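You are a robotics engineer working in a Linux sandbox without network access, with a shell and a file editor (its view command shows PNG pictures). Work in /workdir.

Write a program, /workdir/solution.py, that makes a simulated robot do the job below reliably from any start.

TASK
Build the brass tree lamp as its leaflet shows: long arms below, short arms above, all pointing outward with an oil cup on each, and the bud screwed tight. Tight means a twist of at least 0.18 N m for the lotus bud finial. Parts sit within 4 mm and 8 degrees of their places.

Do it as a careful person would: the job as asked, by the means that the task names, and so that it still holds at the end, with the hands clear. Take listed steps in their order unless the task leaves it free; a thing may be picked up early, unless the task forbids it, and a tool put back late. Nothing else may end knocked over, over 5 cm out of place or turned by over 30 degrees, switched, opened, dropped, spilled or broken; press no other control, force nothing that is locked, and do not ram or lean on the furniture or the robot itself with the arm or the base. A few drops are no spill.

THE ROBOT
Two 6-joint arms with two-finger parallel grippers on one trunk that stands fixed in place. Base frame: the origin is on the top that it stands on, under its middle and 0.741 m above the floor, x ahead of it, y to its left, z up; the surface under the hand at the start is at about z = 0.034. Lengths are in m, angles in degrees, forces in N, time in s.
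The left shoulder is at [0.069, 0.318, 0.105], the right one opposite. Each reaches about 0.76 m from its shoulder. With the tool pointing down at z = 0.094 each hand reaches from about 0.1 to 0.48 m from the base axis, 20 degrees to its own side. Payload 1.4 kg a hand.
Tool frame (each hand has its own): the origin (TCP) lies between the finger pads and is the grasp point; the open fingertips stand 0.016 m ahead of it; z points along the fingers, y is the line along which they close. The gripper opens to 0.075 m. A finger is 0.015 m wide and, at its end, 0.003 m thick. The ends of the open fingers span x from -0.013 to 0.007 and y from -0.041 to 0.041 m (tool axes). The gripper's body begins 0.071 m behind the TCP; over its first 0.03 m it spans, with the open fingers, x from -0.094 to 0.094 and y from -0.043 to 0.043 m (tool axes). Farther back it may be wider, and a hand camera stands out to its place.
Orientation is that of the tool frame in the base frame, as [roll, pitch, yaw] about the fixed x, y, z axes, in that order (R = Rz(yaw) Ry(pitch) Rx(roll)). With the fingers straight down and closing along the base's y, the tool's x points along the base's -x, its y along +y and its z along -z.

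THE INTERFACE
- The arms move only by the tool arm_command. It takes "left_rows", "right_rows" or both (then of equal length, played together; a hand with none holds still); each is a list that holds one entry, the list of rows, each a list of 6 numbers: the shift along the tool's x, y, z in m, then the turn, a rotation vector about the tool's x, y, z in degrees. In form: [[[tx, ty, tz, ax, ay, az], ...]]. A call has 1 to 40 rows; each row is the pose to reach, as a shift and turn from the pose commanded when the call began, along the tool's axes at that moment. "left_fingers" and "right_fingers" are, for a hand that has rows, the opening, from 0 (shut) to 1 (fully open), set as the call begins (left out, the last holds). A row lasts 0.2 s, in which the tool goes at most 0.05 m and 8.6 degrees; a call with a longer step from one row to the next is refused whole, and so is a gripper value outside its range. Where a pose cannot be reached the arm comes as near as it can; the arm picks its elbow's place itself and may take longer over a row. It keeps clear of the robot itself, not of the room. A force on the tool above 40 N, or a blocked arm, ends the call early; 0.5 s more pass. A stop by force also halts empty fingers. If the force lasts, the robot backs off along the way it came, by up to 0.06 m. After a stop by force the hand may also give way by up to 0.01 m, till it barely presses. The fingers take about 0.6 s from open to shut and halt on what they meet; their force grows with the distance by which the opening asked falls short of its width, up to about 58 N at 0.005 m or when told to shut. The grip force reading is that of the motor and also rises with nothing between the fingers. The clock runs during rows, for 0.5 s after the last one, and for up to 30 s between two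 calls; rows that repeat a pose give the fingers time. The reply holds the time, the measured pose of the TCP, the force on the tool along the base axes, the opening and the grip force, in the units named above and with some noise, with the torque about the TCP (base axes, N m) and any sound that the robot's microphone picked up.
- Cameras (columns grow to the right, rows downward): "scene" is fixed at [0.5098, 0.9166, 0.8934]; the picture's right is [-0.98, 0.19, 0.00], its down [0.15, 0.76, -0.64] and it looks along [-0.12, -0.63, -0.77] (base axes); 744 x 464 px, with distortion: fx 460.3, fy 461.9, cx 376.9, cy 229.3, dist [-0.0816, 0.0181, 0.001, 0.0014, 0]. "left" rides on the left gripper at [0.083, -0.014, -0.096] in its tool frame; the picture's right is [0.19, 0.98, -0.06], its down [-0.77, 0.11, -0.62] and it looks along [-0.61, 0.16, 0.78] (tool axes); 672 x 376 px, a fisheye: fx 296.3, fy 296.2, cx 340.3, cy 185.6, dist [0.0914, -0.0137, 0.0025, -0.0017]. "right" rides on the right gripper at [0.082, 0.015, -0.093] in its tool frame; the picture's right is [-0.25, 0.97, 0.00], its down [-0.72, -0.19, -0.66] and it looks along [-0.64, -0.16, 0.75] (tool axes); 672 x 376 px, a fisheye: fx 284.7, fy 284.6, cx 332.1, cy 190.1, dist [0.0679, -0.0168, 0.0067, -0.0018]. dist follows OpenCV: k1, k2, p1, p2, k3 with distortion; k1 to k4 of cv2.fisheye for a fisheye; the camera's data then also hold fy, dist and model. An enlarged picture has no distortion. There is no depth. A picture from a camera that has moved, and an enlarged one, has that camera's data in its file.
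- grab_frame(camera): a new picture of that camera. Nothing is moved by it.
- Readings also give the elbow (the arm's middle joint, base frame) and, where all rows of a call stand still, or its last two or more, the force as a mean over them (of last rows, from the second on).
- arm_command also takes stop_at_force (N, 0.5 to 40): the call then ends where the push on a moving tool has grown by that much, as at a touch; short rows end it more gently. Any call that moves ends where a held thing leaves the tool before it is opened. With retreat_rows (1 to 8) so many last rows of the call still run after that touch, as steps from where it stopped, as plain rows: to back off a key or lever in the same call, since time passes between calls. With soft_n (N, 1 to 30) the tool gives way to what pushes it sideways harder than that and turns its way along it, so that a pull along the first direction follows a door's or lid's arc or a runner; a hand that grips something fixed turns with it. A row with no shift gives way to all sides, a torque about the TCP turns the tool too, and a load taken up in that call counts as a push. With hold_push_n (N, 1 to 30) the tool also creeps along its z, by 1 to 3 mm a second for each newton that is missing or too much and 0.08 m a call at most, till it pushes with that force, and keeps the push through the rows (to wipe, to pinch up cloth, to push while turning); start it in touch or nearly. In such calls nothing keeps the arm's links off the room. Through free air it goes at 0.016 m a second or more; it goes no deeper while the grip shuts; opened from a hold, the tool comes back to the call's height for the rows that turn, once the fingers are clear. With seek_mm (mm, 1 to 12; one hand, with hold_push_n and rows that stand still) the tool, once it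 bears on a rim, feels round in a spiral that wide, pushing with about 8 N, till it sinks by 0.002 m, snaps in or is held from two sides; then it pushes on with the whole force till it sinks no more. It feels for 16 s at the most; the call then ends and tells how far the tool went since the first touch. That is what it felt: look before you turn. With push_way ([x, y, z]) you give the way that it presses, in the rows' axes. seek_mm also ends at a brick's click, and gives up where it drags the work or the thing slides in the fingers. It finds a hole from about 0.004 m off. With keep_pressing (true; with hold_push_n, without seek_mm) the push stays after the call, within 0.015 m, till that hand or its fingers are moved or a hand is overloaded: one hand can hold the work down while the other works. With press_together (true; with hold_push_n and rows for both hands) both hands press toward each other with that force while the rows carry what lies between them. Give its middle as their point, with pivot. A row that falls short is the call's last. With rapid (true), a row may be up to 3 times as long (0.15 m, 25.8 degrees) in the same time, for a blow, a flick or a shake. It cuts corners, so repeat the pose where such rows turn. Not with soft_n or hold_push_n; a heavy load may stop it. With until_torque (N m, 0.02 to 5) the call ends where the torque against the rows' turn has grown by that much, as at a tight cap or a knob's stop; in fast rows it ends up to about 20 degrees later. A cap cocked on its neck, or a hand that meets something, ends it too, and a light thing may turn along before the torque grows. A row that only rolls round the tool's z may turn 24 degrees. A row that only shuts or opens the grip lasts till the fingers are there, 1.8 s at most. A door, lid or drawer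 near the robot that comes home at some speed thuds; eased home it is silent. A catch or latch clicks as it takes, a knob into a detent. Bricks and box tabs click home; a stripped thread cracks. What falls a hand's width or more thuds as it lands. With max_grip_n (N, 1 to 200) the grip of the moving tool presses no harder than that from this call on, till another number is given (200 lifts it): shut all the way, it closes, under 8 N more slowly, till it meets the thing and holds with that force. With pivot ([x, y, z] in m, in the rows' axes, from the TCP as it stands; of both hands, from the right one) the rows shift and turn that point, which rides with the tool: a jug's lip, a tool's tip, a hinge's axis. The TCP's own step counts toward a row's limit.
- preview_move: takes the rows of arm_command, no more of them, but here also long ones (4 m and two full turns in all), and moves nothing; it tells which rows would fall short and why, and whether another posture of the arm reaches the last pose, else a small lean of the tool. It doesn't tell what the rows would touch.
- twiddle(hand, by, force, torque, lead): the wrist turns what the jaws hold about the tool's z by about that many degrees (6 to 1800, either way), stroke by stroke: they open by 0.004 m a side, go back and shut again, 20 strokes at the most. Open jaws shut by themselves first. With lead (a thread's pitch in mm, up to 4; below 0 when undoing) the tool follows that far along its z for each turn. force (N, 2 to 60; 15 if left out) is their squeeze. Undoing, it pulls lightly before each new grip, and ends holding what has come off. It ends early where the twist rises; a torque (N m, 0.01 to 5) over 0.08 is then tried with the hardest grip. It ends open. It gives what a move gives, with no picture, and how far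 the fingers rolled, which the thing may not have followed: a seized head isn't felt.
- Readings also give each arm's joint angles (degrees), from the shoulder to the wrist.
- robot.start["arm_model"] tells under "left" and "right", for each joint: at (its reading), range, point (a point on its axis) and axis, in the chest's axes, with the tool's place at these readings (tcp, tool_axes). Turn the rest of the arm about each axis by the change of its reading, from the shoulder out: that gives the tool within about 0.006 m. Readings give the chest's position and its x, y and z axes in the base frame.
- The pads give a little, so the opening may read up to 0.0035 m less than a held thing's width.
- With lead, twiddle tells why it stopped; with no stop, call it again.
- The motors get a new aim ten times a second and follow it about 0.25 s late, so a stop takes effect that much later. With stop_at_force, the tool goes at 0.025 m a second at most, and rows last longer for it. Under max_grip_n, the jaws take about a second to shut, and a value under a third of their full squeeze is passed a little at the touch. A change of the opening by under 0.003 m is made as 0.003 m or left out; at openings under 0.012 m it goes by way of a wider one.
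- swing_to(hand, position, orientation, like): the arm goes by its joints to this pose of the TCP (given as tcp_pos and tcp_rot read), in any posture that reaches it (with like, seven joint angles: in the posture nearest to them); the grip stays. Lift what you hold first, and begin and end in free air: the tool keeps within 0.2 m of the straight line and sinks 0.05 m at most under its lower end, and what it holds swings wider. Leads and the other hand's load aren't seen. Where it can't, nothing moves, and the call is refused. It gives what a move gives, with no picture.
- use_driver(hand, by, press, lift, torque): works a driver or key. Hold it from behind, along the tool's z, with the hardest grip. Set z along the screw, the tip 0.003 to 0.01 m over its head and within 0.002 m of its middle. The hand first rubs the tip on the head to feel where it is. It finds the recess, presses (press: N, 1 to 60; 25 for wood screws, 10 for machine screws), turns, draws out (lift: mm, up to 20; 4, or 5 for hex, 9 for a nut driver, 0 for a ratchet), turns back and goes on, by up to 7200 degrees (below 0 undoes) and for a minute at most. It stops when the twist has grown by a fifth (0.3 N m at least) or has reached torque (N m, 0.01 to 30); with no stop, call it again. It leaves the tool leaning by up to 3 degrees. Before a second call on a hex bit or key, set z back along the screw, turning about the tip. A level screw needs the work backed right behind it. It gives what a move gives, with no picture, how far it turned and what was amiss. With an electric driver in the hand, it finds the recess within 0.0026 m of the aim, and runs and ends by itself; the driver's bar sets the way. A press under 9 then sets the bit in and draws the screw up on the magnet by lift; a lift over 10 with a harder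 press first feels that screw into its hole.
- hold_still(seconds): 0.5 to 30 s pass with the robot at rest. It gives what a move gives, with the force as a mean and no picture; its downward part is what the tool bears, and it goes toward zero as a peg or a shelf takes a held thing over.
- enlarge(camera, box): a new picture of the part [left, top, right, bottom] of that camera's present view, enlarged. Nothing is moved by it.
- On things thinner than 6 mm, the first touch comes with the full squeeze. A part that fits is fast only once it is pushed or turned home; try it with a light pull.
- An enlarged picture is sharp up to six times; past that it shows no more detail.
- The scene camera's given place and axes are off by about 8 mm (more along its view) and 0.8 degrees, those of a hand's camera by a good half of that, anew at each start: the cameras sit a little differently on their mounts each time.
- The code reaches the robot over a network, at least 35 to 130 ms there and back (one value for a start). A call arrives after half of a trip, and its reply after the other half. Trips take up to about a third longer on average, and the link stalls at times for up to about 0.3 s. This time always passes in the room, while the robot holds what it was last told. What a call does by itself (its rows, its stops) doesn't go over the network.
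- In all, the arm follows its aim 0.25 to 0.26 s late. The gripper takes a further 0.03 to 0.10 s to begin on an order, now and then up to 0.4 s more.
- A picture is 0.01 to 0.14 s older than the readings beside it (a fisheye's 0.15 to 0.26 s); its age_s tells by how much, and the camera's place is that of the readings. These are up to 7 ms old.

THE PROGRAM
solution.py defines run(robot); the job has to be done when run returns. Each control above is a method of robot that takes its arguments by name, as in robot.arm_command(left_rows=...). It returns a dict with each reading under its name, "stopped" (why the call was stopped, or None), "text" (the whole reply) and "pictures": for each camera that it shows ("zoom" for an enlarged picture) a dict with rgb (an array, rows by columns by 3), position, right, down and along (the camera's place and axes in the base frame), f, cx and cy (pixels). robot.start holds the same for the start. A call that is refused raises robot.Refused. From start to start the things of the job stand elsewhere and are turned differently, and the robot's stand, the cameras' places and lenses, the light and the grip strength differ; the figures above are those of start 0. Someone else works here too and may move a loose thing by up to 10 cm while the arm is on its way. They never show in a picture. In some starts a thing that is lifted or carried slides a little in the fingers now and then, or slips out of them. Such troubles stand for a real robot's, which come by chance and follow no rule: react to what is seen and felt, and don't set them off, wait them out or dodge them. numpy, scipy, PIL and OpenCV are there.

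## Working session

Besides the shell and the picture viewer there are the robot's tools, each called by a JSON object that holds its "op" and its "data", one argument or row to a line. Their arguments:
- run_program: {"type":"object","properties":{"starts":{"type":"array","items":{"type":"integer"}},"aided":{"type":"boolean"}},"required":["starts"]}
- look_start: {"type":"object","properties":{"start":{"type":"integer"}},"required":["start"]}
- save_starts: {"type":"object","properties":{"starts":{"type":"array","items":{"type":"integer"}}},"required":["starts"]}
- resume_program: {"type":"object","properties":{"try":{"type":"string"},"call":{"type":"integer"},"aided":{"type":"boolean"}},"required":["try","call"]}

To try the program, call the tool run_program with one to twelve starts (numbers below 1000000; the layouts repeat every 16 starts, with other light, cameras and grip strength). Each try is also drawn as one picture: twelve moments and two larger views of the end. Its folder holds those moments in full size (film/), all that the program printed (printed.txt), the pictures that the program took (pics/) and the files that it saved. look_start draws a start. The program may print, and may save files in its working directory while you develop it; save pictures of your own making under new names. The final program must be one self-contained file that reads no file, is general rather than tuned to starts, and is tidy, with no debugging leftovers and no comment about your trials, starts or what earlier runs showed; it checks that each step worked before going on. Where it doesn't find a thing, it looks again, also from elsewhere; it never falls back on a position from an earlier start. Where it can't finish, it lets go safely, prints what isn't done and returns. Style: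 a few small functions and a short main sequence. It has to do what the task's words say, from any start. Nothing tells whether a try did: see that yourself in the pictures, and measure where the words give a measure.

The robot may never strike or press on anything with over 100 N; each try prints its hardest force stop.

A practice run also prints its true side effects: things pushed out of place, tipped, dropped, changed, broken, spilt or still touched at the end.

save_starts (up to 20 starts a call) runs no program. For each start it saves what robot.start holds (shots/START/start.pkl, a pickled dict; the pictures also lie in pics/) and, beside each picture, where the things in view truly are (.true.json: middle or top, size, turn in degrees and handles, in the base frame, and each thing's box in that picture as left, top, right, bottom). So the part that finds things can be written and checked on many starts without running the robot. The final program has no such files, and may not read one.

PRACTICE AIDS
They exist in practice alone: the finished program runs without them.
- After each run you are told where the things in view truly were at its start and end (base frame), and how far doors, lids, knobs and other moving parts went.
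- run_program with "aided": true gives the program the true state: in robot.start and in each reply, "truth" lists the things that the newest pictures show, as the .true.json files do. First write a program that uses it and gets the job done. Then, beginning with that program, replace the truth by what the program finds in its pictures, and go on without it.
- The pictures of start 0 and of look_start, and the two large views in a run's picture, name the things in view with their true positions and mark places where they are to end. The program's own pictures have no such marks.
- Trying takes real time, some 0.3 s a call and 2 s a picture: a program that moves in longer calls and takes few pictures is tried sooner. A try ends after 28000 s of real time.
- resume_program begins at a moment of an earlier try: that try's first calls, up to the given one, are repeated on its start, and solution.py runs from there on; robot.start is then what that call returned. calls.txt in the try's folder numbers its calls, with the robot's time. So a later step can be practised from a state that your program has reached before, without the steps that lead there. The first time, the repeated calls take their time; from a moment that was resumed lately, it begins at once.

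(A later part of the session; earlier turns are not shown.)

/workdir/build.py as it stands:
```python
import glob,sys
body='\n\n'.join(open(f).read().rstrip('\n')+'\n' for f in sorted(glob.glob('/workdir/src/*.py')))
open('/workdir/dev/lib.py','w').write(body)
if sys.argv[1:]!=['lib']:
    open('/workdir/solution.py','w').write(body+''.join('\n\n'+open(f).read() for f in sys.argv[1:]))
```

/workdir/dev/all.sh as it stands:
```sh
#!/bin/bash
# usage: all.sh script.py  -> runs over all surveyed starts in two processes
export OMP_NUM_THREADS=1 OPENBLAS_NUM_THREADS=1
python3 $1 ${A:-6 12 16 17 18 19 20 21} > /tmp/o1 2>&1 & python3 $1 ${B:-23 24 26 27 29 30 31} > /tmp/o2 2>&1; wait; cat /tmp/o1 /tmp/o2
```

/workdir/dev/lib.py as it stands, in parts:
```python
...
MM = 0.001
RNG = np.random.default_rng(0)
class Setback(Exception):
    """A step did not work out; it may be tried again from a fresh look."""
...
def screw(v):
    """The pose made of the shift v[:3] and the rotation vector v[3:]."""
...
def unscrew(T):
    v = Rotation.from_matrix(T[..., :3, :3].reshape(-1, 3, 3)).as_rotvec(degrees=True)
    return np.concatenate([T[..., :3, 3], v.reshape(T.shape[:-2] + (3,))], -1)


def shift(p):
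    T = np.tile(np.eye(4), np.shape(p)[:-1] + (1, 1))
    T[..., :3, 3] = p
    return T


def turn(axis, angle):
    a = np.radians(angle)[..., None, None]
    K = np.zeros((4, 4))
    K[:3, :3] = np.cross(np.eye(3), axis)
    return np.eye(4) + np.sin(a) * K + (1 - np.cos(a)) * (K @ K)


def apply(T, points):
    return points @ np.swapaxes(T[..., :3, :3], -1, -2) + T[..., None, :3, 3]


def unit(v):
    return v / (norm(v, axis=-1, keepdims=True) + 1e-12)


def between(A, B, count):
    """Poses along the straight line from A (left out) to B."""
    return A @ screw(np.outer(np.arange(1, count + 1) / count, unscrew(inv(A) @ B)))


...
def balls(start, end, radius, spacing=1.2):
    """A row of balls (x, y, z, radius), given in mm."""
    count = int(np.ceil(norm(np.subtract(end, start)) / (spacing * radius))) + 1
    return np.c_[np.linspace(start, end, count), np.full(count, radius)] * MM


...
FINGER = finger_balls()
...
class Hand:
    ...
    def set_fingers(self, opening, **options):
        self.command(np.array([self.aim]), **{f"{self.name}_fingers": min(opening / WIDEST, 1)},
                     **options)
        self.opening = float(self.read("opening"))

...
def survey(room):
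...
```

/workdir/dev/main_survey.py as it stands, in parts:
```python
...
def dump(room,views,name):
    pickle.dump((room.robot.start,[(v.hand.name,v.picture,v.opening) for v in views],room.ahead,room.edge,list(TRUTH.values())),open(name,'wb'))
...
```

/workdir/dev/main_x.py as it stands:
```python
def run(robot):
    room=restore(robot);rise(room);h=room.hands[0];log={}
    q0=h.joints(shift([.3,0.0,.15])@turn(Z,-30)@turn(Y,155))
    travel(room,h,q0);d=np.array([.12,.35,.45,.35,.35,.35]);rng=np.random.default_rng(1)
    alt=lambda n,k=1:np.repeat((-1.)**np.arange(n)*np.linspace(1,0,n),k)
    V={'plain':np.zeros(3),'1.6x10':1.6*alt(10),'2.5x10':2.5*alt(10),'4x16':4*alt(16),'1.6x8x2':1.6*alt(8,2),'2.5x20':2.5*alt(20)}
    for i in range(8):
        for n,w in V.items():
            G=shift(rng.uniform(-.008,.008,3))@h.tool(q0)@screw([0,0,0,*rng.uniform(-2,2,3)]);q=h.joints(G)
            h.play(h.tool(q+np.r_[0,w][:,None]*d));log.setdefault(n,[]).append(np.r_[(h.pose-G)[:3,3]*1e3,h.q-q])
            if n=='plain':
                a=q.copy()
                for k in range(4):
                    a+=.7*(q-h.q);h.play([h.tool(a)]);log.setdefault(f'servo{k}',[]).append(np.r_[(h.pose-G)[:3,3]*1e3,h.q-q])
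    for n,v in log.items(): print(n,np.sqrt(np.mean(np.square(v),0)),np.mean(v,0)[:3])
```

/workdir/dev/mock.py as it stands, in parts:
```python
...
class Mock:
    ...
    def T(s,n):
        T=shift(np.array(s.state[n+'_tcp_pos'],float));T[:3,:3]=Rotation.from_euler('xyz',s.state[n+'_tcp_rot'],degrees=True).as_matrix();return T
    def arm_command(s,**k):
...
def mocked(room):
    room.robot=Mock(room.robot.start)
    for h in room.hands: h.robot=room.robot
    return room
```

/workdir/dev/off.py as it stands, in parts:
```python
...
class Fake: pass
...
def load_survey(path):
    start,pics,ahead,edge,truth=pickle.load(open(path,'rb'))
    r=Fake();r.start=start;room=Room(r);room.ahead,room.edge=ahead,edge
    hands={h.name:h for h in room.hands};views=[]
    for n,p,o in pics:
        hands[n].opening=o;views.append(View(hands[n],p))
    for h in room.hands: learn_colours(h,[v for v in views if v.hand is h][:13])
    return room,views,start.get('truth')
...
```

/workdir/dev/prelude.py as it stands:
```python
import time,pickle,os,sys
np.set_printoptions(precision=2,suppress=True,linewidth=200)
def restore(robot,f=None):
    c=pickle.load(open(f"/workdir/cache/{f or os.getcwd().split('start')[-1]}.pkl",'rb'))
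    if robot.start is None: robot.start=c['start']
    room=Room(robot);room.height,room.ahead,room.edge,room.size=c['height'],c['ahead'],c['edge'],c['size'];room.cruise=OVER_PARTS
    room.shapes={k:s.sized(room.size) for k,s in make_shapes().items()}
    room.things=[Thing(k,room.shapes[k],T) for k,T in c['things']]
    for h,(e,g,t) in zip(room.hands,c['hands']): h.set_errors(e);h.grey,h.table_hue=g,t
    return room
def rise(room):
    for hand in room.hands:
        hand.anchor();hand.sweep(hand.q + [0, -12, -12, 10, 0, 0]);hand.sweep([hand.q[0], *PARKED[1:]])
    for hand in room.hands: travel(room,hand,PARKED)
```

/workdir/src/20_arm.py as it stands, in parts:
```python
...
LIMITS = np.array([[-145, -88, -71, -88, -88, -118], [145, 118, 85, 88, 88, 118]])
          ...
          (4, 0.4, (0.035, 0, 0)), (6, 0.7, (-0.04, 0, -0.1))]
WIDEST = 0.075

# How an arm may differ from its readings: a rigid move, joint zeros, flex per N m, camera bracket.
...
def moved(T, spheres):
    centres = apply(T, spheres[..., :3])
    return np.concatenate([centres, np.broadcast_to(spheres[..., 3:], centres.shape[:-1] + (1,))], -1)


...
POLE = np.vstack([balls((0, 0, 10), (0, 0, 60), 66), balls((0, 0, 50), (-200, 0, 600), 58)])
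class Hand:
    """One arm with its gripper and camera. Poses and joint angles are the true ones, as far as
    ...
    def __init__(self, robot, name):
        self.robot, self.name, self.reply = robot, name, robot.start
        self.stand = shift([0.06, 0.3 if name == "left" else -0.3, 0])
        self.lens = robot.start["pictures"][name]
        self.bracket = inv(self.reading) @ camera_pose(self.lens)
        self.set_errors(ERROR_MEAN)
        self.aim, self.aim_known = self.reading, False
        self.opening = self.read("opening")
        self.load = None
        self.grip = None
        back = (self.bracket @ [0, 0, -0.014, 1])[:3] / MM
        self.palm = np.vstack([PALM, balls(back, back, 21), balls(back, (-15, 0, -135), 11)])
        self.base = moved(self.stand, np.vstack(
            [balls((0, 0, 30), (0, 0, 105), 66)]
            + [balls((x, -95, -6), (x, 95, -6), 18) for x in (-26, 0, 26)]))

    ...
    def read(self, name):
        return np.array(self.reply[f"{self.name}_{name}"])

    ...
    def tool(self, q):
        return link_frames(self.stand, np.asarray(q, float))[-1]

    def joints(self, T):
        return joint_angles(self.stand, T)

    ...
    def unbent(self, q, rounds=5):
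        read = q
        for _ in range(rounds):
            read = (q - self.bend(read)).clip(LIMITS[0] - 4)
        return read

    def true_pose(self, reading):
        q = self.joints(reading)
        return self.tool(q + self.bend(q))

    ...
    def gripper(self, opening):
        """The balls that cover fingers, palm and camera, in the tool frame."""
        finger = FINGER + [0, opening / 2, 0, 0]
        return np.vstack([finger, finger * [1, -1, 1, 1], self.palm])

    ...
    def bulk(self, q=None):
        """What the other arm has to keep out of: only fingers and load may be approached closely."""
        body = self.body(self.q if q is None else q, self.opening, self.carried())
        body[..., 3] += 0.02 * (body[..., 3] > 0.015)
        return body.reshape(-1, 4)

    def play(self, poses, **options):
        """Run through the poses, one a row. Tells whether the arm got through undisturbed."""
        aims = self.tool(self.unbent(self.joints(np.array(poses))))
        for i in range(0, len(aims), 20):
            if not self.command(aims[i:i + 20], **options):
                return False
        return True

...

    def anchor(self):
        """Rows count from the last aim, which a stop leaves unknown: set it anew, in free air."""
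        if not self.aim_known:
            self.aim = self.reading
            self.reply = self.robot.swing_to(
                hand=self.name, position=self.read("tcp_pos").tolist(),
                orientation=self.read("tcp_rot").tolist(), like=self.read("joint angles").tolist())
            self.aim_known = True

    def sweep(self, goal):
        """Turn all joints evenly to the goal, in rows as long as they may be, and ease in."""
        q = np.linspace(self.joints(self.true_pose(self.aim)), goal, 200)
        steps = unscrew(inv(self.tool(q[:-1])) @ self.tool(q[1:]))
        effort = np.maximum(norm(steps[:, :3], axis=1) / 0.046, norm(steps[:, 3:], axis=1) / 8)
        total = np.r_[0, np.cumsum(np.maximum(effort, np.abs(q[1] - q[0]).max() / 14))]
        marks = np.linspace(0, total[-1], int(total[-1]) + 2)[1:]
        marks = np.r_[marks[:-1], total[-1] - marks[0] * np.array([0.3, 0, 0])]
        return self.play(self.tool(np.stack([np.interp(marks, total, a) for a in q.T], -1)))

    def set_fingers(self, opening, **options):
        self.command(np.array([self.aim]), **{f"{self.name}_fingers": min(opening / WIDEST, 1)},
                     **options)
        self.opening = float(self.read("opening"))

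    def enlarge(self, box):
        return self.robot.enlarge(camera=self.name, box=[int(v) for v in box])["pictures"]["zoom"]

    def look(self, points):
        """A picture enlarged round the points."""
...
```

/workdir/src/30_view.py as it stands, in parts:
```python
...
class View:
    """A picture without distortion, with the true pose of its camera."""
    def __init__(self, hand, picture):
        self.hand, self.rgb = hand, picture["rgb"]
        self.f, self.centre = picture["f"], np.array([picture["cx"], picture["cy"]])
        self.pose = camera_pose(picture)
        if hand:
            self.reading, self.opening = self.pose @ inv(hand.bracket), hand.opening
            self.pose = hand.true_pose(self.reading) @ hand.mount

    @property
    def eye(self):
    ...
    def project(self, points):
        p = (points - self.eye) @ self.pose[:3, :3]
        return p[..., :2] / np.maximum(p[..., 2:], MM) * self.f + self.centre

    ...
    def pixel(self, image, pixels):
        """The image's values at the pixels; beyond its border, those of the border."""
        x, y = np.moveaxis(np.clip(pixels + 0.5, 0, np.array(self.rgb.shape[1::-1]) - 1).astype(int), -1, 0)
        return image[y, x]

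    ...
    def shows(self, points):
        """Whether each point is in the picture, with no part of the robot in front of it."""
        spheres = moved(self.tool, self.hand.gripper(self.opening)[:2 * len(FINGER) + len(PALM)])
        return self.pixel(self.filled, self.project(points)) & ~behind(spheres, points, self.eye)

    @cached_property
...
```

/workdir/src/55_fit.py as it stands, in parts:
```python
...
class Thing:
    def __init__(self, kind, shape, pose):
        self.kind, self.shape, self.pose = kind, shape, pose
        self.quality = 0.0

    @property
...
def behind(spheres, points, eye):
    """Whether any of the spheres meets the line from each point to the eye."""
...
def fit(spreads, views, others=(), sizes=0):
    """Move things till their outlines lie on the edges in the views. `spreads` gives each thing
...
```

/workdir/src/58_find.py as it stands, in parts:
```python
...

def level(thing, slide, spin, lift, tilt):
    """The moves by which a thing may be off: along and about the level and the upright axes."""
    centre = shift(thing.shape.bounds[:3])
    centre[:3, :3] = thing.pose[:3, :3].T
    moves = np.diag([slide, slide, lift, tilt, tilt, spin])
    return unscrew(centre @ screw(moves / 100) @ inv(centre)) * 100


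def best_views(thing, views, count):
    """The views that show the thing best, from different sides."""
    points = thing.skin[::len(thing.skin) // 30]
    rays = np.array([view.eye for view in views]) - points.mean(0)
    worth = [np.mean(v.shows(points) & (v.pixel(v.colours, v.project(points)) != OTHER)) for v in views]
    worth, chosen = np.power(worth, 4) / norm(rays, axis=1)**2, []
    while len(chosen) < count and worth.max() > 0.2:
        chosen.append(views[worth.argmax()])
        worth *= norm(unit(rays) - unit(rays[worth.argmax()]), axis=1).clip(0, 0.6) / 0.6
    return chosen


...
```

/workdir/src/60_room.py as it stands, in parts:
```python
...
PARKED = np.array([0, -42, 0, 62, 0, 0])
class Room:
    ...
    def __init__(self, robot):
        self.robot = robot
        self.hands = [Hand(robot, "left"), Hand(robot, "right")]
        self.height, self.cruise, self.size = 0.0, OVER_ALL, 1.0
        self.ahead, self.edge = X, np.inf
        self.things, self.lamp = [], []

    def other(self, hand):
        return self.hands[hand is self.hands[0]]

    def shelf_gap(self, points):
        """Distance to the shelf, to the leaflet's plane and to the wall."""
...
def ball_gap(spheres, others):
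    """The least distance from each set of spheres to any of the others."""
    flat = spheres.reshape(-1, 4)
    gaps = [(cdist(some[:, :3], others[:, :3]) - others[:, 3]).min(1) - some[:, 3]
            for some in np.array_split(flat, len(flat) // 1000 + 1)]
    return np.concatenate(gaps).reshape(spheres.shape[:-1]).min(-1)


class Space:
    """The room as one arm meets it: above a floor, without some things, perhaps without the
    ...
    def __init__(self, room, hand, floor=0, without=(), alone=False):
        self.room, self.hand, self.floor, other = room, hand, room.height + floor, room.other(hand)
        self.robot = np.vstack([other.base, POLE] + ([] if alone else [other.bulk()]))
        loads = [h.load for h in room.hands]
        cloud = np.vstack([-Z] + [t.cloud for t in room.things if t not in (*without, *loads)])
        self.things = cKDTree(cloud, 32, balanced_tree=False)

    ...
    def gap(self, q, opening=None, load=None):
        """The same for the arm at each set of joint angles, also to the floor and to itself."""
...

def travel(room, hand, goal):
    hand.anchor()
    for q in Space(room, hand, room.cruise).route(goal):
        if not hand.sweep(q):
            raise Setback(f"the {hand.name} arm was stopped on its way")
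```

{"op": "run_program", "data": {
  "starts": [16],
  "aided": true
}}

```text
start 16: the program crashed; ended at 29 s after 18 calls; force stops 0; side effects: none; picture: runs/019_start16/film.png
truly, at the start (base frame, m): lamp foot middle [0.319, 0.349, 0.085], turned 19.0 degrees; large cross middle [0.415, 0.595, 0.009], turned 20.0 degrees; long lamp arm middle [0.628, 0.572, 0.006], turned 69.0 degrees; oil cup middle [0.475, 0.224, 0.014], turned -151.0 degrees; long lamp arm middle [0.616, 0.156, 0.006], turned 148.0 degrees; oil cup middle [0.417, 0.186, 0.014], turned -111.0 degrees; long lamp arm middle [0.745, 0.245, 0.006], turned -116.0 degrees; oil cup middle [0.373, 0.519, 0.014], turned -30.0 degrees; long lamp arm middle [0.513, 0.407, 0.006], turned -26.0 degrees; oil cup middle [0.437, 0.307, 0.014], turned 30.0 degrees; small cross middle [0.526, -0.016, 0.009], turned 84.0 degrees; short lamp arm middle [0.536, 0.101, 0.006], turned -119.0 degrees; oil cup middle [0.358, 0.135, 0.014], turned 150.0 degrees; short lamp arm middle [0.417, 0.088, 0.006], turned -34.0 degrees; oil cup middle [0.207, 0.055, 0.014], turned -95.0 degrees; short lamp arm middle [0.218, -0.166, 0.006], turned 58.0 degrees
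truly, at the end (base frame, m): lamp foot middle [0.319, 0.349, 0.085], turned 19.0 degrees; large cross middle [0.415, 0.595, 0.009], turned 20.0 degrees; long lamp arm middle [0.628, 0.572, 0.006], turned 69.0 degrees; oil cup middle [0.475, 0.224, 0.014], turned -151.0 degrees; long lamp arm middle [0.616, 0.156, 0.006], turned 148.0 degrees; oil cup middle [0.417, 0.186, 0.014], turned -111.0 degrees; long lamp arm middle [0.745, 0.245, 0.006], turned -116.0 degrees; oil cup middle [0.373, 0.519, 0.014], turned -30.0 degrees; long lamp arm middle [0.513, 0.407, 0.006], turned -26.0 degrees; oil cup middle [0.437, 0.307, 0.014], turned 30.0 degrees; small cross middle [0.526, -0.016, 0.009], turned 84.0 degrees; short lamp arm middle [0.536, 0.101, 0.006], turned -119.0 degrees; oil cup middle [0.358, 0.135, 0.014], turned 150.0 degrees; short lamp arm middle [0.417, 0.088, 0.006], turned -34.0 degrees; oil cup middle [0.207, 0.055, 0.014], turned -95.0 degrees; short lamp arm middle [0.218, -0.166, 0.006], turned 58.0 degrees
Traceback (most recent call last):
  File "solution.py", line 1191, in run
    h.play(h.tool(q+np.r_[0,w][:,None]*d));log.setdefault(n,[]).append(np.r_[(h.pose-G)[:3,3]*1e3,h.q-q])
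    ~~~~~~^^^^^^^^^^^^^^^^^^^^^^^^^^^^^^^^
  File "solution.py", line 260, in play
    if not self.command(aims[i:i + 20], **options):
           ~~~~~~~~~~~~^^^^^^^^^^^^^^^^^^^^^^^^^^^
  File "solution.py", line 266, in command
    self.reply = self.robot.arm_command(**{f"{self.name}_rows": [rows.tolist()]}, **options)
                 ~~~~~~~~~~~~~~~~~~~~~~^^^^^^^^^^^^^^^^^^^^^^^^^^^^^^^^^^^^^^^^^^^^^^^^^^^^^
Refused: row 3 steps farther than a row can; nothing moved
```

```bash
cd /workdir/dev && cat /tmp/tall.txt; sed -i 's/\.12,\.35,\.45,\.35/.12,.35,-.45,.35/' main_x.py; cd ..; python3 build.py dev/prelude.py dev/main_x.py
```

```text
6 0.996 []  | rejected  31s up 1
12 1.001 []  | rejected  33s up 0
16 1.003 ['small cross'] lo0.50 | rejected sm0.28 30s up 0
17 0.998 ['long arm', 'cup']  | rejected la0.25 la0.30 sm0.32 sm0.30 33s up 0
18 1.001 []  | rejected la0.27 sm0.25 34s up 0
19 1.000 ['large cross']  | rejected sm0.40 35s up 0
20 1.002 ['short arm']  | rejected sm0.22 bu0.22 33s up 0
21 0.998 [] sm0.52 lo0.42 lo0.37 | rejected  32s up 0
23 1.003 []  | rejected la0.24 sm0.23 sm0.24 sm0.28 31s up 0
24 1.002 ['long arm']  | rejected  32s up 0
26 1.002 ['short arm']  | rejected sh0.27 32s up 0
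27 1.001 []  | rejected  33s up 1
29 0.998 [] la0.38 sm0.31 | rejected  33s up 0
30 0.999 ['large cross', 'long arm']  | rejected sm0.26 33s up 0
31 1.002 ['long arm', 'short arm']  | rejected sm0.26 32s up 0
```

{"op": "run_program", "data": {
  "starts": [16],
  "aided": true
}}

```text
start 16: the program ran to its end; ended at 209 s after 98 calls; force stops 0; side effects: none; picture: runs/020_start16/film.png
truly, at the start (base frame, m): lamp foot middle [0.319, 0.349, 0.085], turned 19.0 degrees; large cross middle [0.415, 0.595, 0.009], turned 20.0 degrees; long lamp arm middle [0.628, 0.572, 0.006], turned 69.0 degrees; oil cup middle [0.475, 0.224, 0.014], turned -151.0 degrees; long lamp arm middle [0.616, 0.156, 0.006], turned 148.0 degrees; oil cup middle [0.417, 0.186, 0.014], turned -111.0 degrees; long lamp arm middle [0.745, 0.245, 0.006], turned -116.0 degrees; oil cup middle [0.373, 0.519, 0.014], turned -30.0 degrees; long lamp arm middle [0.513, 0.407, 0.006], turned -26.0 degrees; oil cup middle [0.437, 0.307, 0.014], turned 30.0 degrees; small cross middle [0.526, -0.016, 0.009], turned 84.0 degrees; short lamp arm middle [0.536, 0.101, 0.006], turned -119.0 degrees; oil cup middle [0.358, 0.135, 0.014], turned 150.0 degrees; short lamp arm middle [0.417, 0.088, 0.006], turned -34.0 degrees; oil cup middle [0.207, 0.055, 0.014], turned -95.0 degrees; short lamp arm middle [0.218, -0.166, 0.006], turned 58.0 degrees
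truly, at the end (base frame, m): lamp foot middle [0.319, 0.349, 0.085], turned 19.0 degrees; large cross middle [0.415, 0.595, 0.009], turned 20.0 degrees; long lamp arm middle [0.628, 0.572, 0.006], turned 69.0 degrees; oil cup middle [0.475, 0.224, 0.014], turned -151.0 degrees; long lamp arm middle [0.616, 0.156, 0.006], turned 148.0 degrees; oil cup middle [0.417, 0.186, 0.014], turned -111.0 degrees; long lamp arm middle [0.745, 0.245, 0.006], turned -116.0 degrees; oil cup middle [0.373, 0.519, 0.014], turned -30.0 degrees; long lamp arm middle [0.513, 0.407, 0.006], turned -26.0 degrees; oil cup middle [0.437, 0.307, 0.014], turned 30.0 degrees; small cross middle [0.526, -0.016, 0.009], turned 84.0 degrees; short lamp arm middle [0.536, 0.101, 0.006], turned -119.0 degrees; oil cup middle [0.358, 0.135, 0.014], turned 150.0 degrees; short lamp arm middle [0.417, 0.088, 0.006], turned -34.0 degrees; oil cup middle [0.207, 0.055, 0.014], turned -95.0 degrees; short lamp arm middle [0.218, -0.166, 0.006], turned 58.0 degrees
plain [1.12 0.53 0.96 0.12 0.2  0.24 0.39 0.37 0.39] [-0.28 -0.12 -0.26]
servo0 [0.59 0.63 0.54 0.1  0.15 0.23 0.17 0.19 0.26] [ 0.01 -0.07 -0.01]
servo1 [0.51 0.66 0.32 0.11 0.14 0.21 0.19 0.13 0.17] [ 0.11  0.17 -0.12]
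servo2 [0.62 0.58 0.53 0.12 0.1  0.22 0.23 0.23 0.18] [-0.03  0.38 -0.02]
servo3 [0.54 0.55 0.85 0.08 0.15 0.34 0.3  0.23 0.14] [-0.12  0.23 -0.3 ]
1.6x10 [0.36 0.38 0.51 0.07 0.16 0.23 0.17 0.13 0.14] [ 0.05  0.24 -0.47]
2.5x10 [0.44 0.39 0.37 0.09 0.16 0.17 0.13 0.12 0.08] [ 0.36 -0.12 -0.28]
4x16 [0.31 0.45 0.66 0.1  0.17 0.21 0.23 0.14 0.09] [ 0.1   0.28 -0.51]
1.6x8x2 [0.57 0.48 0.22 0.12 0.11 0.14 0.14 0.11 0.09] [ 0.5   0.24 -0.05]
2.5x20 [0.68 0.33 0.57 0.12 0.18 0.2  0.13 0.19 0.11] [ 0.29 -0.08  0.05]
```

```bash
cd /workdir && df -h . | tail -1; du -sh runs; ls runs/015_start24 runs/015_start24/pics | head -20; ls runs/015_start24/pics | wc -l; sed -n 1,4p runs/020_start16/calls.txt | cut -c1-200
```

```text
/dev/vda        252G  4.6G   77G   6% /
3.0G	runs
runs/015_start24:
big.pkl
calls.txt
film
film.png
pics
poses.pkl
printed.txt
solution.py
survey.pkl
things.pkl

runs/015_start24/pics:
000_left.json
000_left.png
000_right.json
000_right.png
000_scene.json
000_scene.png
001_zoom.json
164
1 0.9 s swing_to
2 2.5 s arm_command
3 5.7 s arm_command
4 6.5 s swing_to
```

```bash
cd /workdir && rm -f runs/*/big.pkl && python3 - <<'E'
def sub(p,*pairs):
    s=open(p).read()
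    for a,b in pairs:
        assert a in s,(p,a)
        s=s.replace(a,b)
    open(p,'w').write(s)
open('dev/ed.py','w').write('''def sub(p,*pairs):
    p='/workdir/'+p;s=open(p).read()
    for a,b in pairs:
        assert a in s,(p,a)
        s=s.replace(a,b)
    open(p,'w').write(s)
def cut(p,a,b,new):
    p='/workdir/'+p;s=open(p).read();i=s.index(a);j=s.index(b,i+1) if b else len(s)
    open(p,'w').write(s[:i]+new+s[j:])
''')
import sys;sys.path.insert(0,'dev')
from ed import *
sub('src/20_arm.py',
('WIDEST = 0.075\n','WIDEST, FINGERTIP = 0.075, 0.016\nFRICTION = np.array([0.2, 0.55, -0.7, 0.55, 0.55, 0.55])\n'),
('''        self.load = None
        self.grip = None
''','''        self.mate = self.load = self.grip = None
'''))
cut('src/20_arm.py','    def play(self','    def anchor','''    def play(self, poses):
        """Run through the poses, one a row."""
        aims = self.tool(self.unbent(self.joints(np.array(poses))))
        for i in range(0, len(aims), 20):
            self.command(aims[i:i + 20])

    def command(self, aims, **options):
        rows = unscrew(inv(self.aim) @ aims)
        self.reply = self.robot.arm_command(**{f"{self.name}_rows": [rows.tolist()]}, **options)
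        self.mate.reply, self.aim = self.reply, aims[-1]
        if stopped := self.reply["stopped"] or "out of reach" in self.reply["text"]:
            self.aim, self.aim_known = self.reading, False
        if thing := self.load:
            thing.pose = self.pose @ inv(self.grip)
            if self.read("opening") < 0.4 * self.opening:
                self.load, thing.lost = None, True
                raise Setback(f"the {thing.kind} slipped from the fingers")
        if stopped:
            raise Setback(f"the {self.name} arm was stopped: {self.reply['stopped'] or 'out of reach'}")

''')
sub('src/20_arm.py',
('''        return self.play(self.tool(np.stack([np.interp(marks, total, a) for a in q.T], -1)))
''','''        self.play(self.tool(np.stack([np.interp(marks, total, a) for a in q.T], -1)))

    def glide(self, *goals):
        """Go straight from goal to goal, and shake off the joints' friction with a fading tremble."""
        poses = [self.true_pose(self.aim)]
        for goal in goals:
            move = unscrew(inv(poses[-1]) @ goal)
            poses += [*between(poses[-1], goal, int(max(norm(move[:3]) / 0.01, norm(move[3:]) / 5)) + 1)]
        tremble = np.outer(np.linspace(1, 0, 8) * (-1)**np.arange(8), FRICTION)
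        self.play([*poses[1:], *self.tool(self.joints(poses[-1]) + tremble)])
'''))
sub('src/60_room.py',
('''        self.hands = [Hand(robot, "left"), Hand(robot, "right")]
''','''        self.hands = left, right = Hand(robot, "left"), Hand(robot, "right")
        left.mate, right.mate = right, left
'''),
('''    def other(self, hand):
        return self.hands[hand is self.hands[0]]

''',''),
('''        self.room, self.hand, self.floor, other = room, hand, room.height + floor, room.other(hand)
        self.robot = np.vstack([other.base, POLE] + ([] if alone else [other.bulk()]))
''','''        self.room, self.hand, self.floor = room, hand, room.height + floor
        self.robot = np.vstack([hand.mate.base, POLE] + ([] if alone else [hand.mate.bulk()]))
'''))
cut('src/60_room.py','def travel',None,'''def travel(room, hand, goal):
    """Move an arm freely to the joint angles; the other one makes way if it has to."""
    if np.abs(goal - hand.q).max() < 1.5:
        return
    try:
        route = Space(room, hand, room.cruise).route(goal)
    except Setback:
        hand.mate.follow(Space(room, hand.mate, room.cruise).route(PARKED))
        route = Space(room, hand, room.cruise).route(goal)
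    hand.follow(route)
''')
sub('src/20_arm.py',('    def glide(self','''    def follow(self, route):
        self.anchor()
        for goal in route:
            self.sweep(goal)

    def glide(self'''))
sub('src/55_fit.py',('        self.quality = 0.0\n','        self.quality, self.lost, self.seat = 0.0, False, None\n'))
sub('src/30_view.py',
('''            self.pose = hand.true_pose(self.reading) @ hand.mount
''','''            self.pose = hand.true_pose(self.reading) @ hand.mount
            self.other_arm = hand.mate.body(hand.mate.q, hand.mate.opening)
'''),
('''        return self.pixel(self.filled, self.project(points)) & ~behind(spheres, points, self.eye)
''','''        hidden = behind(np.vstack([spheres, self.other_arm]), points, self.eye)
        return self.pixel(self.filled, self.project(points)) & ~hidden
'''))
sub('dev/off.py',("views.append(View(hands[n],p))","views.append(View(hands[n],p));views[-1].other_arm=hands[n].mate.body(PARKED*1.,.075)"))
cut('src/58_find.py','def level','def best_views','''def leeway(frame, *sizes):
    """Moves by which a thing may be off, of these sizes along and about a frame's axes."""
    return unscrew(frame @ screw(np.diag(sizes) / 100) @ inv(frame)) * 100


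def level(thing, slide, spin, lift, tilt):
    centre = shift(thing.shape.bounds[:3])
    centre[:3, :3] = thing.pose[:3, :3].T
    return leeway(centre, slide, slide, lift, tilt, tilt, spin)


''')
E
cat > src/75_sight.py <<'E'
# ---------------------------------------------------------------- closer looks

def vantage(room, hand, points, others=(), mate_at=()):
    """Joint angles from which the hand's camera sees the points well, from another side than the
    other eyes, and which leave the other arm room for its postures. The last may hide the points."""
    q = np.vstack([hand.q, RNG.uniform(*0.92 * LIMITS, (80000, 6))])
    cameras, middle = hand.tool(q) @ hand.mount, points.mean(0)
    rays = cameras[:, :3, 3] - middle
    x, y, z = -(rays[:, None] @ cameras[:, :3, :3])[:, 0].T
    worth = (np.abs(x) < 0.7 * z) & (np.abs(y + 0.3 * z) < 0.2 * z) & (rays[:, 2] > 0.3 * z) & (z > 0.16)
    worth = worth / (0.1 + norm(rays, axis=1)) / (400 + np.abs(q - hand.q).max(1))
    for eye in others:
        worth *= norm(np.cross(unit(rays), unit(eye - middle)), axis=1).clip(0, 0.9)
    space, best = Space(room, hand, room.cruise, alone=True), (0, None)
    space.robot = np.vstack([space.robot, *map(hand.mate.bulk, mate_at)])
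    screens = [moved(t.pose, t.shape.balls * [1, 1, 1, 2]) for t in room.things]
    screens = np.vstack(screens + [hand.mate.body(at, hand.mate.opening) for at in mate_at[-1:]])
    screens = screens[(cdist(screens[:, :3], points).min(1) > 0.012) | (screens[:, 3] > 5 * MM)]
    top = np.argsort(-worth)[:400]
    for i in top[space.gap(q[top]) > 0.018]:
        if worth[i] > best[0]:
            shown = 0.05 + np.mean(~behind(screens, points, cameras[i, :3, 3]))
            best = max(best, (worth[i] * shown**3, i), key=lambda pair: pair[0])
    if not best[0]:
        raise Setback(f"the {hand.name} camera finds no place to look from")
    return q[best[1]]


def in_fingers(hand):
    """The moves by which a held thing may be off."""
    return leeway(hand.grip @ shift(0.01 * Z), 2 * MM, MM, 2 * MM, 2, 4, 2)


def sight(room, hands, spreads, points):
    """Look at the points with these hands' cameras, and place the things there anew."""
    views = [hand.look(points) for hand in hands]
    before = {thing: thing.pose for thing in spreads}
    for wider in (1, 2.5):
        fit({thing: wider * spread for thing, spread in spreads.items()}, views, room.things)
        worst = min(spreads, key=lambda thing: thing.quality)
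        if worst.quality > 0.35:
            for hand in room.hands:
                if hand.load in spreads:
                    hand.grip = inv(hand.load.pose) @ hand.pose
            return
        for thing, pose in before.items():
            thing.pose = pose
    raise Setback(f"the {worst.kind} is not where it should be")
E
cat > src/80_plan.py <<'E'
# ---------------------------------------------------------------- choosing grips

TAKE, RELEASE = 12 * MM, 7 * MM
HAND_OVER = 4
ALL_ROUND = np.arange(0, 360, 15)

# The leaflet's steps: which kind goes on which, at what places of it (mm out, mm up, degrees
# round), and over how many mm it slides on.
STEPS = [("large cross", "foot", (0, 66, [0]), 118), ("long arm", "large cross", (19, 22, [0, 90, 180, 270]), 21),
         ("cup", "long arm", (88, 28, [0]), 12), ("spacer", "foot", (0, 88, [0]), 96),
         ("small cross", "foot", (0, 147, [45]), 37), ("short arm", "small cross", (16.8, 22, [0, 90, 180, 270]), 21),
         ("cup", "short arm", (54, 28, [0]), 12), ("bud", "foot", (0, 184, [0]), 0)]

# Where each kind may be pinched: x and z of the spot, the line of closing, the width there and how
# far the fingertips pass the spot (all in mm), and how poor a hold that gives.
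PINCHES = {
    "large cross": [(19.5, 12, Y, 16.4, 6, 0), (0, 12, Y, 54.5, 7, 0.2)],
    "small cross": [(18, 12, Y, 16.4, 6, 0), (0, 12, Y, 50, 7, 0.2)],
    "long arm": [(0, 6.5, Y, 10, 4, 0), (0, 4.5, X, 10, 4, 0.3), (21, 18.8, Y, 8.4, 8, 0.5), (21, 18.8, Z, 8.6, 4, 1),
                 (42, 13, Y, 8.4, 8, 1.5), (42, 13, (0.44, 0, 0.9), 8.4, 4, 1.5), (66, 7.3, Y, 8.4, 8, 2),
                 (66, 7.3, Z, 8.6, 4.5, 2)],
    "short arm": [(0, 6.5, Y, 10, 4, 0), (0, 4.5, X, 10, 4, 0.3), (15, 19, Y, 8.4, 8, 0.5), (15, 19, Z, 9, 4, 1),
                  (28, 12, Y, 8.4, 8, 1), (27, 13, (0.64, 0, 0.77), 8.4, 4, 1.5), (39, 7, Y, 8.4, 7, 2),
                  (39, 7.3, Z, 9, 4.5, 2)],
    "cup": [(0, 27, Y, 42, 9, 0), (0, 2, Y, 23, 5, 3)],
    "spacer": [(0, 29.5, Y, 34, 10, 0), (0, 53, Y, 25, 8, 0.3), (0, 6, Y, 25, 8, 0.5)],
    "bud": [(0, 41, Y, 30.5, 8, 0.3), (0, 8, Y, 20, 6, 0)]}


def symmetries(kind):
    return turn(Z, [0] if "arm" in kind else ALL_ROUND[::6] if "cross" in kind else ALL_ROUND)


def way_out(T):
    """Tool poses that lead from a grip out to free air: back along the fingers, then up."""
    back = T @ shift(-0.025 * Z)
    return np.stack([T, T @ shift(-0.012 * Z), back, shift(0.025 * Z) @ back, shift(0.05 * Z) @ back], -3)


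def way_up(T, height):
    return shift(np.outer(np.linspace(0, height, int(height / 0.025) + 2)[1:], Z)) @ T[..., None, :, :]


def effort(space, ways, openings):
    """A cost for each way of the tool, which grows near obstacles and joint limits."""
    q = space.hand.joints(ways)
    slack = space.hand.slack(q).min(-1)
    gaps, openings = np.where(slack > 2, 1.0, 0), np.broadcast_to(openings, slack.shape)
    for step, opening in product(range(q.shape[-2]), np.unique(openings)):
        some = (gaps > MM) & (openings == opening)
        gaps[some] = np.minimum(gaps[some], space.gap(q[some][:, step], opening))
    return np.where(gaps > MM, 3 * MM / gaps.clip(MM) + 5 / slack.clip(2), np.inf)


def apart(hand, grip, width, grips, widths):
    """Which grips of the other hand leave this one room, on the same thing."""
    def padded(hand, opening):
        spheres = hand.gripper(opening)
        return spheres + np.outer(spheres[:, 3] > 0.015, [0, 0, 0, 0.012])

    others = np.array([padded(hand.mate, w + TAKE) for w in widths])
    return ball_gap(moved(grips, others), moved(grip, padded(hand, width + RELEASE))) > 4 * MM


class Plan:
    """All grips on a kind of part, as tool poses in its frame by symmetry and pinch, and what it
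    costs each hand to bring the part from each of them to one of the seats."""

    def __init__(self, room, kind, seats, depth):
        self.room, self.kind, self.seats, self.depth = room, kind, seats, depth
        body, found = cKDTree(room.shapes[kind].skin), []
        for x, z, line, width, overlap, cost in PINCHES[kind]:
            for way in (np.array(line), -np.array(line))[:1 if len(symmetries(kind)) > 4 else 2]:
                spot = shift(np.array([x, 0, z]) * MM * room.size)
                spot[:3, :3] = Rotation.align_vectors(way, Y)[0].as_matrix()
                for grip in spot @ turn(Y, np.arange(0, 360, 10)) @ shift((overlap * MM - FINGERTIP) * Z):
                    spheres = moved(grip, room.hands[0].gripper((width * room.size + 3) * MM))
                    if (body.query(spheres[:, :3])[0] > spheres[:, 3]).all():
                        found.append((grip, width * MM * room.size, cost))
        grips, self.widths, self.costs = map(np.array, zip(*found))
        self.grips = symmetries(kind)[:, None] @ grips
        self.direct = {hand: self.seating(hand, self.grips, self.widths).min((0, 1)) + self.costs
                       for hand in room.hands}
        self.to_go = {hand: self.via_mate(hand) for hand in room.hands}

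    def seating(self, hand, grips, widths):
        """The cost of setting the part on each seat, with each grip."""
        seated = np.array([carrier.pose @ place @ grips for carrier, place in self.seats])
        ways = np.concatenate([way_out(seated), way_up(seated, self.depth + 0.015)], -3)
        return effort(Space(self.room, hand, alone=True), ways, widths + RELEASE)

    def via_mate(self, hand):
        costs = np.minimum(self.direct[hand], 2 * HAND_OVER + self.direct[hand].min())
        costs = np.minimum(costs, 3 * HAND_OVER + self.direct[hand.mate].min())
        for i in np.argsort(self.direct[hand.mate])[:8:2]:
            free = apart(hand.mate, self.grips[0, i], self.widths[i], self.grips, self.widths).any(0)
            costs[free] = np.minimum(costs[free], HAND_OVER + self.direct[hand.mate][i])
        return costs

    def picks(self):
        """For each loose part and hand, the best way to begin: cost, part, hand, grip, width."""
        for hand in self.room.hands:
            space = Space(self.room, hand, -MM, alone=True)
            for thing in self.room.things:
                if thing.kind == self.kind and not thing.seat:
                    held = thing.pose @ self.grips
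                    ways = np.concatenate([way_out(held), way_up(held, 0.07)], -3)
                    costs = effort(space, ways, self.widths + TAKE) + self.to_go[hand] + 0.2 * self.costs
                    best = np.unravel_index(costs.argmin(), costs.shape)
                    yield costs[best], thing, hand, self.grips[best], self.widths[best[1]]


def free_seats(room, kind, carrier_kind, places):
    out, up, angles = places
    taken = [(t.seat[0], t.seat[1].tolist()) for t in room.things if t.seat and t.kind == kind]
    return [(carrier, place) for carrier in room.lamp if carrier.kind == carrier_kind
            for place in turn(Z, angles) @ shift(np.array([out, 0, up]) * MM * room.size)
            if (carrier, place.tolist()) not in taken]
E
python3 - <<'E'
import sys;sys.path.insert(0,'/workdir/dev')
from ed import *
sub('src/60_room.py',('        self.things, self.lamp = [], []\n','''        self.things = []

    @property
    def lamp(self):
        return [thing for thing in self.things if thing.seat or thing.kind == "foot"]
'''))
E
python3 build.py lib; cd dev; cat > cached.py <<'E'
from mock import *
exec(open('/workdir/dev/prelude.py').read())
def cached(f):
    r=Fake();r.start=None
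    return mocked(restore(r,f))
E
cat > t_plan.py <<'E'
from cached import *
for f in sys.argv[1:]:
    room=cached(f);t0=time.process_time();out=[]
    for kind,ck,places,depth in STEPS:
        out.append('|')
        while seats:=free_seats(room,kind,ck,places):
            plan=Plan(room,kind,seats,depth*MM*room.size)
            picks=list(plan.picks());direct=min(d.min() for d in plan.direct.values())
            if picks and min(p[0] for p in picks)<99:
                cost,thing,hand,grip,w=min(picks,key=lambda p:p[0]);c=plan.seating(hand,symmetries(kind)@grip,w).min(1);tag=hand.name[0].upper()+'%.1f'%cost
            else:
                thing=picks[0][1] if picks else Thing(kind,room.shapes[kind],np.eye(4));c=np.array([np.inf])
                if not picks: room.things.append(thing)
                tag='NOSEAT' if direct>99 else 'NOPICK' if picks else '-'
            if c.min()>99:
                c=np.min([(plan.seating(h,plan.grips,plan.widths)+plan.costs).min((1,2)) for h in room.hands],0);tag+='*'
            thing.seat=seats[c.argmin()];thing.pose=thing.seat[0].pose@thing.seat[1];out.append(tag)
    print(f,*out,'%.0fs'%(time.process_time()-t0),flush=True)
E
A="6 12" B="16 18" ./all.sh t_plan.py
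```

```text
6 | L4.0 | L4.0 NOPICK* NOPICK* -* | L0.9 R0.9 L0.9 L2.2 | L1.5 | L5.5* | R3.3 R8.0* L9.1* R13.3* | L1.0 L9.7* NOPICK* NOPICK* | R5.8* 42s
12 | L1.9 | L2.7 L3.1 L6.1* L8.8* | R0.9 L0.9 R0.9 R0.9 | L1.1 | L1.4 | R5.0 R7.3* R10.2* NOPICK* | R1.0 R1.0 R1.1 NOPICK* | R5.3* 57s
16 | L1.9 | L4.0 L7.1* NOPICK* NOSEAT* | L0.9 L0.9 L1.0 L1.5 | L1.2 | -* | L4.1 R5.3 L10.5* NOSEAT* | L1.0 L1.0 L1.2 L8.9* | L8.7* 52s
18 | L1.7 | L3.7 L6.0* L10.4* NOPICK* | R0.8 L0.9 L0.9 R0.9 | L1.1 | L1.6 | R3.4 L7.1* L10.5* NOPICK* | L0.9 L0.9 L1.0 R1.0 | L5.4* 49s
```

```bash
cd /workdir && cat > src/85_handle.py <<'E'
# ---------------------------------------------------------------- taking, passing and seating parts

def spots(thing):
    return apply(thing.pose, thing.shape.balls[:, :3])


def grasp(hand, thing, width):
    hand.set_fingers(0)
    if abs(hand.opening - width + MM) > 4 * MM:
        let_go(hand, width + TAKE)
        raise Setback(f"the fingers missed the {thing.kind}")
    hand.grip = inv(thing.pose) @ hand.pose


def let_go(hand, opening):
    hand.load = None
    hand.set_fingers(opening)
    hand.glide(*way_out(hand.pose)[2::2])


def pick(room, hand, thing, grip, width):
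    hand.set_fingers(width + TAKE)
    travel(room, hand, hand.joints(way_out(thing.pose @ grip)[-1]))
    sight(room, [hand], {thing: level(thing, 2 * MM, 2, 0.3 * MM, 0.5)}, spots(thing))
    hand.glide(*way_out(thing.pose @ grip)[2::-2])
    grasp(hand, thing, width)
    hand.load = thing
    hand.glide(way_up(hand.pose, 0.07)[-1])
    sight(room, [hand], {thing: in_fingers(hand)}, spots(thing))


def meeting(room, giver, grip, opening):
    """Joint angles at which the giver offers its part, and at which the taker waits before it."""
    taker, back = giver.mate, shift(np.outer([0, -0.03, -0.06], Z))
    poses = shift(RNG.uniform([0.15, -0.2, 0.13], [0.45, 0.2, 0.36], (6000, 3)))
    poses[:, :3, :3] = Rotation.random(len(poses), RNG).as_matrix()
    give, take = (hand.joints((poses @ g)[:, None] @ back) for hand, g in ((giver, giver.grip), (taker, grip)))
    slack = np.minimum(giver.slack(give), taker.slack(take)).min(1)
    worth = slack.clip(None, 15) - 20 * poses[:, 2, 3] - np.abs(give[:, 0] - giver.q).max(1) / 30
    spaces = [Space(room, hand, room.cruise, alone=True) for hand in (giver, taker)]
    for i in [i for i in np.argsort(-worth) if slack[i] > 5][:100]:
        arms = taker.body(take[i, 0], opening)[2 * len(FINGER):], giver.bulk(give[i])
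        if min(spaces[0].gap(give[i]).min(), spaces[1].gap(take[i], opening).min(), ball_gap(*arms) + 0.02) > 0.02:
            return give[i, 0], take[i, -1]
    return None


def hand_over(room, plan, giver):
    thing, taker = giver.load, giver.mate
    free = apart(giver, giver.grip, giver.opening + 2 * MM, plan.grips, plan.widths)
    costs = np.where(free, plan.to_go[taker], np.inf) + RNG.uniform(0, 0.3, free.shape)
    for i in np.argsort(costs, None)[:min(20, np.isfinite(costs).sum())]:
        grip, width = plan.grips.reshape(-1, 4, 4)[i], plan.widths[i % len(plan.widths)]
        if postures := meeting(room, giver, grip, width + TAKE):
            break
    else:
        raise Setback(f"the hands find no way to pass the {thing.kind}")
    taker.set_fingers(width + TAKE)
    for hand, q in zip((giver, taker), postures):
        travel(room, hand, q)
    sight(room, [taker, giver], {thing: in_fingers(giver)}, spots(thing))
    taker.glide(thing.pose @ grip @ shift(-0.025 * Z), thing.pose @ grip)
    grasp(taker, thing, width)
    giver.load, taker.load = None, thing
    giver.set_fingers(giver.opening + RELEASE + 2 * MM)
    giver.glide(giver.pose @ shift(-0.06 * Z))
    sight(room, [taker, giver], {thing: in_fingers(taker)}, spots(thing))


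def height_over(hand, seated):
    return (hand.pose - seated)[2, 3]


def slide_on(hand, seated, depth):
    """Lower the part in short steps, working it free where it catches, and press it home."""
    hand.glide(shift((depth + 3 * MM) * Z) @ seated)
    heights = np.linspace(depth, -2.5 * MM, int(depth / (5 * MM)) + 3)
    for height in heights:
        goal = shift(height * Z) @ seated
        for k in range(8):
            nudge = 0.3 * k * np.r_[MM * turn(Z, 135 * k)[:3, 0], 0, 0, 1.5 * (-1)**k]
            hand.glide(goal @ inv(hand.grip) @ screw(nudge) @ hand.grip)
            if height_over(hand, seated) < max(height + 2.2 * MM, 1.2 * MM):
                break
        else:
            hand.glide(shift((depth + 0.015) * Z) @ seated)
            raise Setback(f"the {hand.load.kind} does not slide on")
    hand.glide(hand.pose)


def insert(room, hand, seat, twist, depth):
    """Set the held part on its seat, lined up through both hands' cameras."""
    thing, watcher, (carrier, place) = hand.load, hand.mate, seat

    def over(height):
        return shift(height * Z) @ carrier.pose @ place @ twist @ hand.grip

    def joint():
        points = np.vstack([apply(over(depth + 0.012) @ inv(hand.grip), thing.shape.balls[:, :3]), spots(carrier)])
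        mouth = (carrier.pose @ place)[:3, 3] + ("arm" not in thing.kind) * depth * Z
        return points[norm(points - mouth, axis=1) < 0.05]

    q = hand.joints(np.array([hand.pose, *way_out(over(0)), over(depth + 0.015)]))
    post = vantage(room, watcher, joint(), [(over(depth) @ hand.mount)[:3, 3]], q)
    travel(room, watcher, post)
    travel(room, hand, q[-1])
    travel(room, watcher, post)
    for _ in range(3):
        sight(room, [hand, watcher], {thing: in_fingers(hand), carrier: level(carrier, 1.5 * MM, 1, MM, 0.3)}, joint())
        if norm((hand.pose - over(0))[:2, 3]) < 2.5 * MM and norm(unscrew(inv(hand.pose) @ over(0))[3:]) < 3:
            break
        hand.glide(over(depth + 0.008))
    slide_on(hand, over(0), depth)
    thing.pose, thing.seat = over(0) @ inv(hand.grip), seat
    let_go(hand, hand.opening + RELEASE + MM)
    sight(room, [hand, watcher], {thing: level(thing, MM, 2, MM, 1)}, spots(thing))


def deliver(room, plan):
    """Bring the part that one hand holds to a seat, passing it on where that hand cannot."""
    for _ in range(4):
        hand = next(hand for hand in room.hands if hand.load)
        twists = symmetries(plan.kind)
        costs = plan.seating(hand, twists @ hand.grip, hand.opening + MM)
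        if costs.min() < HAND_OVER + plan.to_go[hand.mate].min():
            seat, twist = np.unravel_index(costs.argmin(), costs.shape)
            return insert(room, hand, plan.seats[seat], twists[twist], plan.depth)
        hand_over(room, plan, hand)
    raise Setback(f"no grip brings the {plan.kind} to its place")
E
cat > dev/trace.py <<'E'
LOG=open('log.txt','w');T0=time.time();NPIC=[0];NFIT=[0]
def log(*a): print('%4.0f'%(time.time()-T0),*a,file=LOG,flush=True)
_vinit=View.__init__
def vinit(self,hand,picture): _vinit(self,hand,picture);self.picture=picture
View.__init__=vinit
_fit=fit
def pack(t): return (t.kind,t.pose,t.shape.size)
def fit(spreads,views,others=(),sizes=0):
    if sys._getframe(1).f_code.co_name=='fit_guess': return _fit(spreads,views,others,sizes)
    pre=[(pack(t),s) for t,s in spreads.items()]
    _fit(spreads,views,others,sizes);NFIT[0]+=1
    vs=[dict(name=v.hand.name,rgb=cv2.imencode('.png',v.rgb)[1],f=v.f,centre=v.centre,pose=v.pose,opening=v.opening,other_arm=v.other_arm,hand=(v.hand.mount,v.hand.palm,v.hand.grey,v.hand.table_hue)) for v in views]
    pickle.dump((pre,[(t.pose,t.quality) for t in spreads],[pack(t) for t in others if t not in spreads],vs),open(f'fit{NFIT[0]}.pkl','wb'))
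    log(f'  fit{NFIT[0]}',*[f'{t.kind} q{t.quality:.2f} {np.round((t.pose-p[1])[:3,3]*1e3,1)} {np.round(unscrew(t.pose@inv(p[1]))[3:],1)}' for t,(p,_) in zip(spreads,pre)])
def traced(f):
    def g(*a,**k):
        log(f.__name__,*[getattr(x,'name',None) or getattr(x,'kind','') for x in a if hasattr(x,'name') or hasattr(x,'kind')])
        return f(*a,**k)
    return g
for _n in 'pick hand_over insert put_down drag screw_on take_stock'.split():
    if _n in globals(): globals()[_n]=traced(globals()[_n])
_glide=Hand.glide
def glide(self,*goals,**k):
    _glide(self,*goals,**k);c=sys._getframe(1).f_code.co_name
    log('    glide',c,np.round((self.pose-goals[-1])[:3,3]*1e3,1),np.round(unscrew(self.pose@inv(goals[-1]))[3:],1),'z%.1f'%(self.pose[2,3]*1e3),'F',self.read('ft_force'),'T',self.read('torque'))
Hand.glide=glide
_sf=Hand.set_fingers
def sf(self,o,**k): _sf(self,o,**k);log('    fingers',self.name,'%.1f -> %.1f'%(o*1e3,self.opening*1e3),self.read('grip_force'),'F',self.read('ft_force'))
Hand.set_fingers=sf
_cmd=Hand.command
def cmd(self,aims,**k):
    try: _cmd(self,aims,**k)
    finally:
        extra=[l for l in self.reply['text'].split('\n') if l and not l.startswith(('left_','right_','time_s','chest','left joints','right joints'))]
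        if extra: log('    TEXT',extra)
Hand.command=cmd
_setback=Setback.__init__
def sbi(self,*a): _setback(self,*a);log('SETBACK',*a)
Setback.__init__=sbi
E
cat > dev/main_x.py <<'E'
def run(robot):
    room=restore(robot);rise(room);n=0
    for kind,ck,places,depth in STEPS[:3]:
        while seats:=free_seats(room,kind,ck,places):
            plan=Plan(room,kind,seats,depth*MM*room.size)
            cost,thing,hand,grip,w=min(plan.picks(),key=lambda p:p[0],default=[np.inf]*5)
            log('PLAN',kind,cost)
            if cost>99: break
            try: pick(room,hand,thing,grip,w);deliver(room,plan)
            except Setback as e: print(e);return
E
python3 build.py dev/prelude.py dev/trace.py dev/main_x.py; cd dev; cat > t_mock.py <<'E'
from cached import *
lib.sight=lambda *a:None
_g=lib.grasp
def grasp(hand,thing,w): hand.set_fingers(w);hand.grip=inv(thing.pose)@hand.pose
lib.grasp=grasp
for f in sys.argv[1:]:
    room=cached(f);rise(room);t0=time.process_time()
    for kind,ck,places,depth in STEPS[:3]:
        while seats:=free_seats(room,kind,ck,places):
            plan=Plan(room,kind,seats,depth*MM*room.size)
            cost,thing,hand,grip,w=min(plan.picks(),key=lambda p:p[0],default=[np.inf]*5)
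            print(kind,cost,time.process_time()-t0,room.robot.rows,room.robot.calls)
            if cost>99: break
            pick(room,hand,thing,grip,w);deliver(room,plan)
E
python3 t_mock.py 12
```

```text
large cross 1.8885473281178708 1.652160346 29 4
long arm 2.7457374255778957 6.489492553 363 41
long arm 3.101720699754418 11.149930684000001 540 60
long arm 6.141990228958949 19.030469157 739 81
long arm 8.78374112598014 26.392389587 1041 112
cup 0.852648726074771 37.853429136 1373 149
cup 0.8564505469574861 52.930266411000005 1558 169
cup 0.876742811063114 60.813067408 1722 188
cup 0.8971630455557352 66.911926428 1876 205
```

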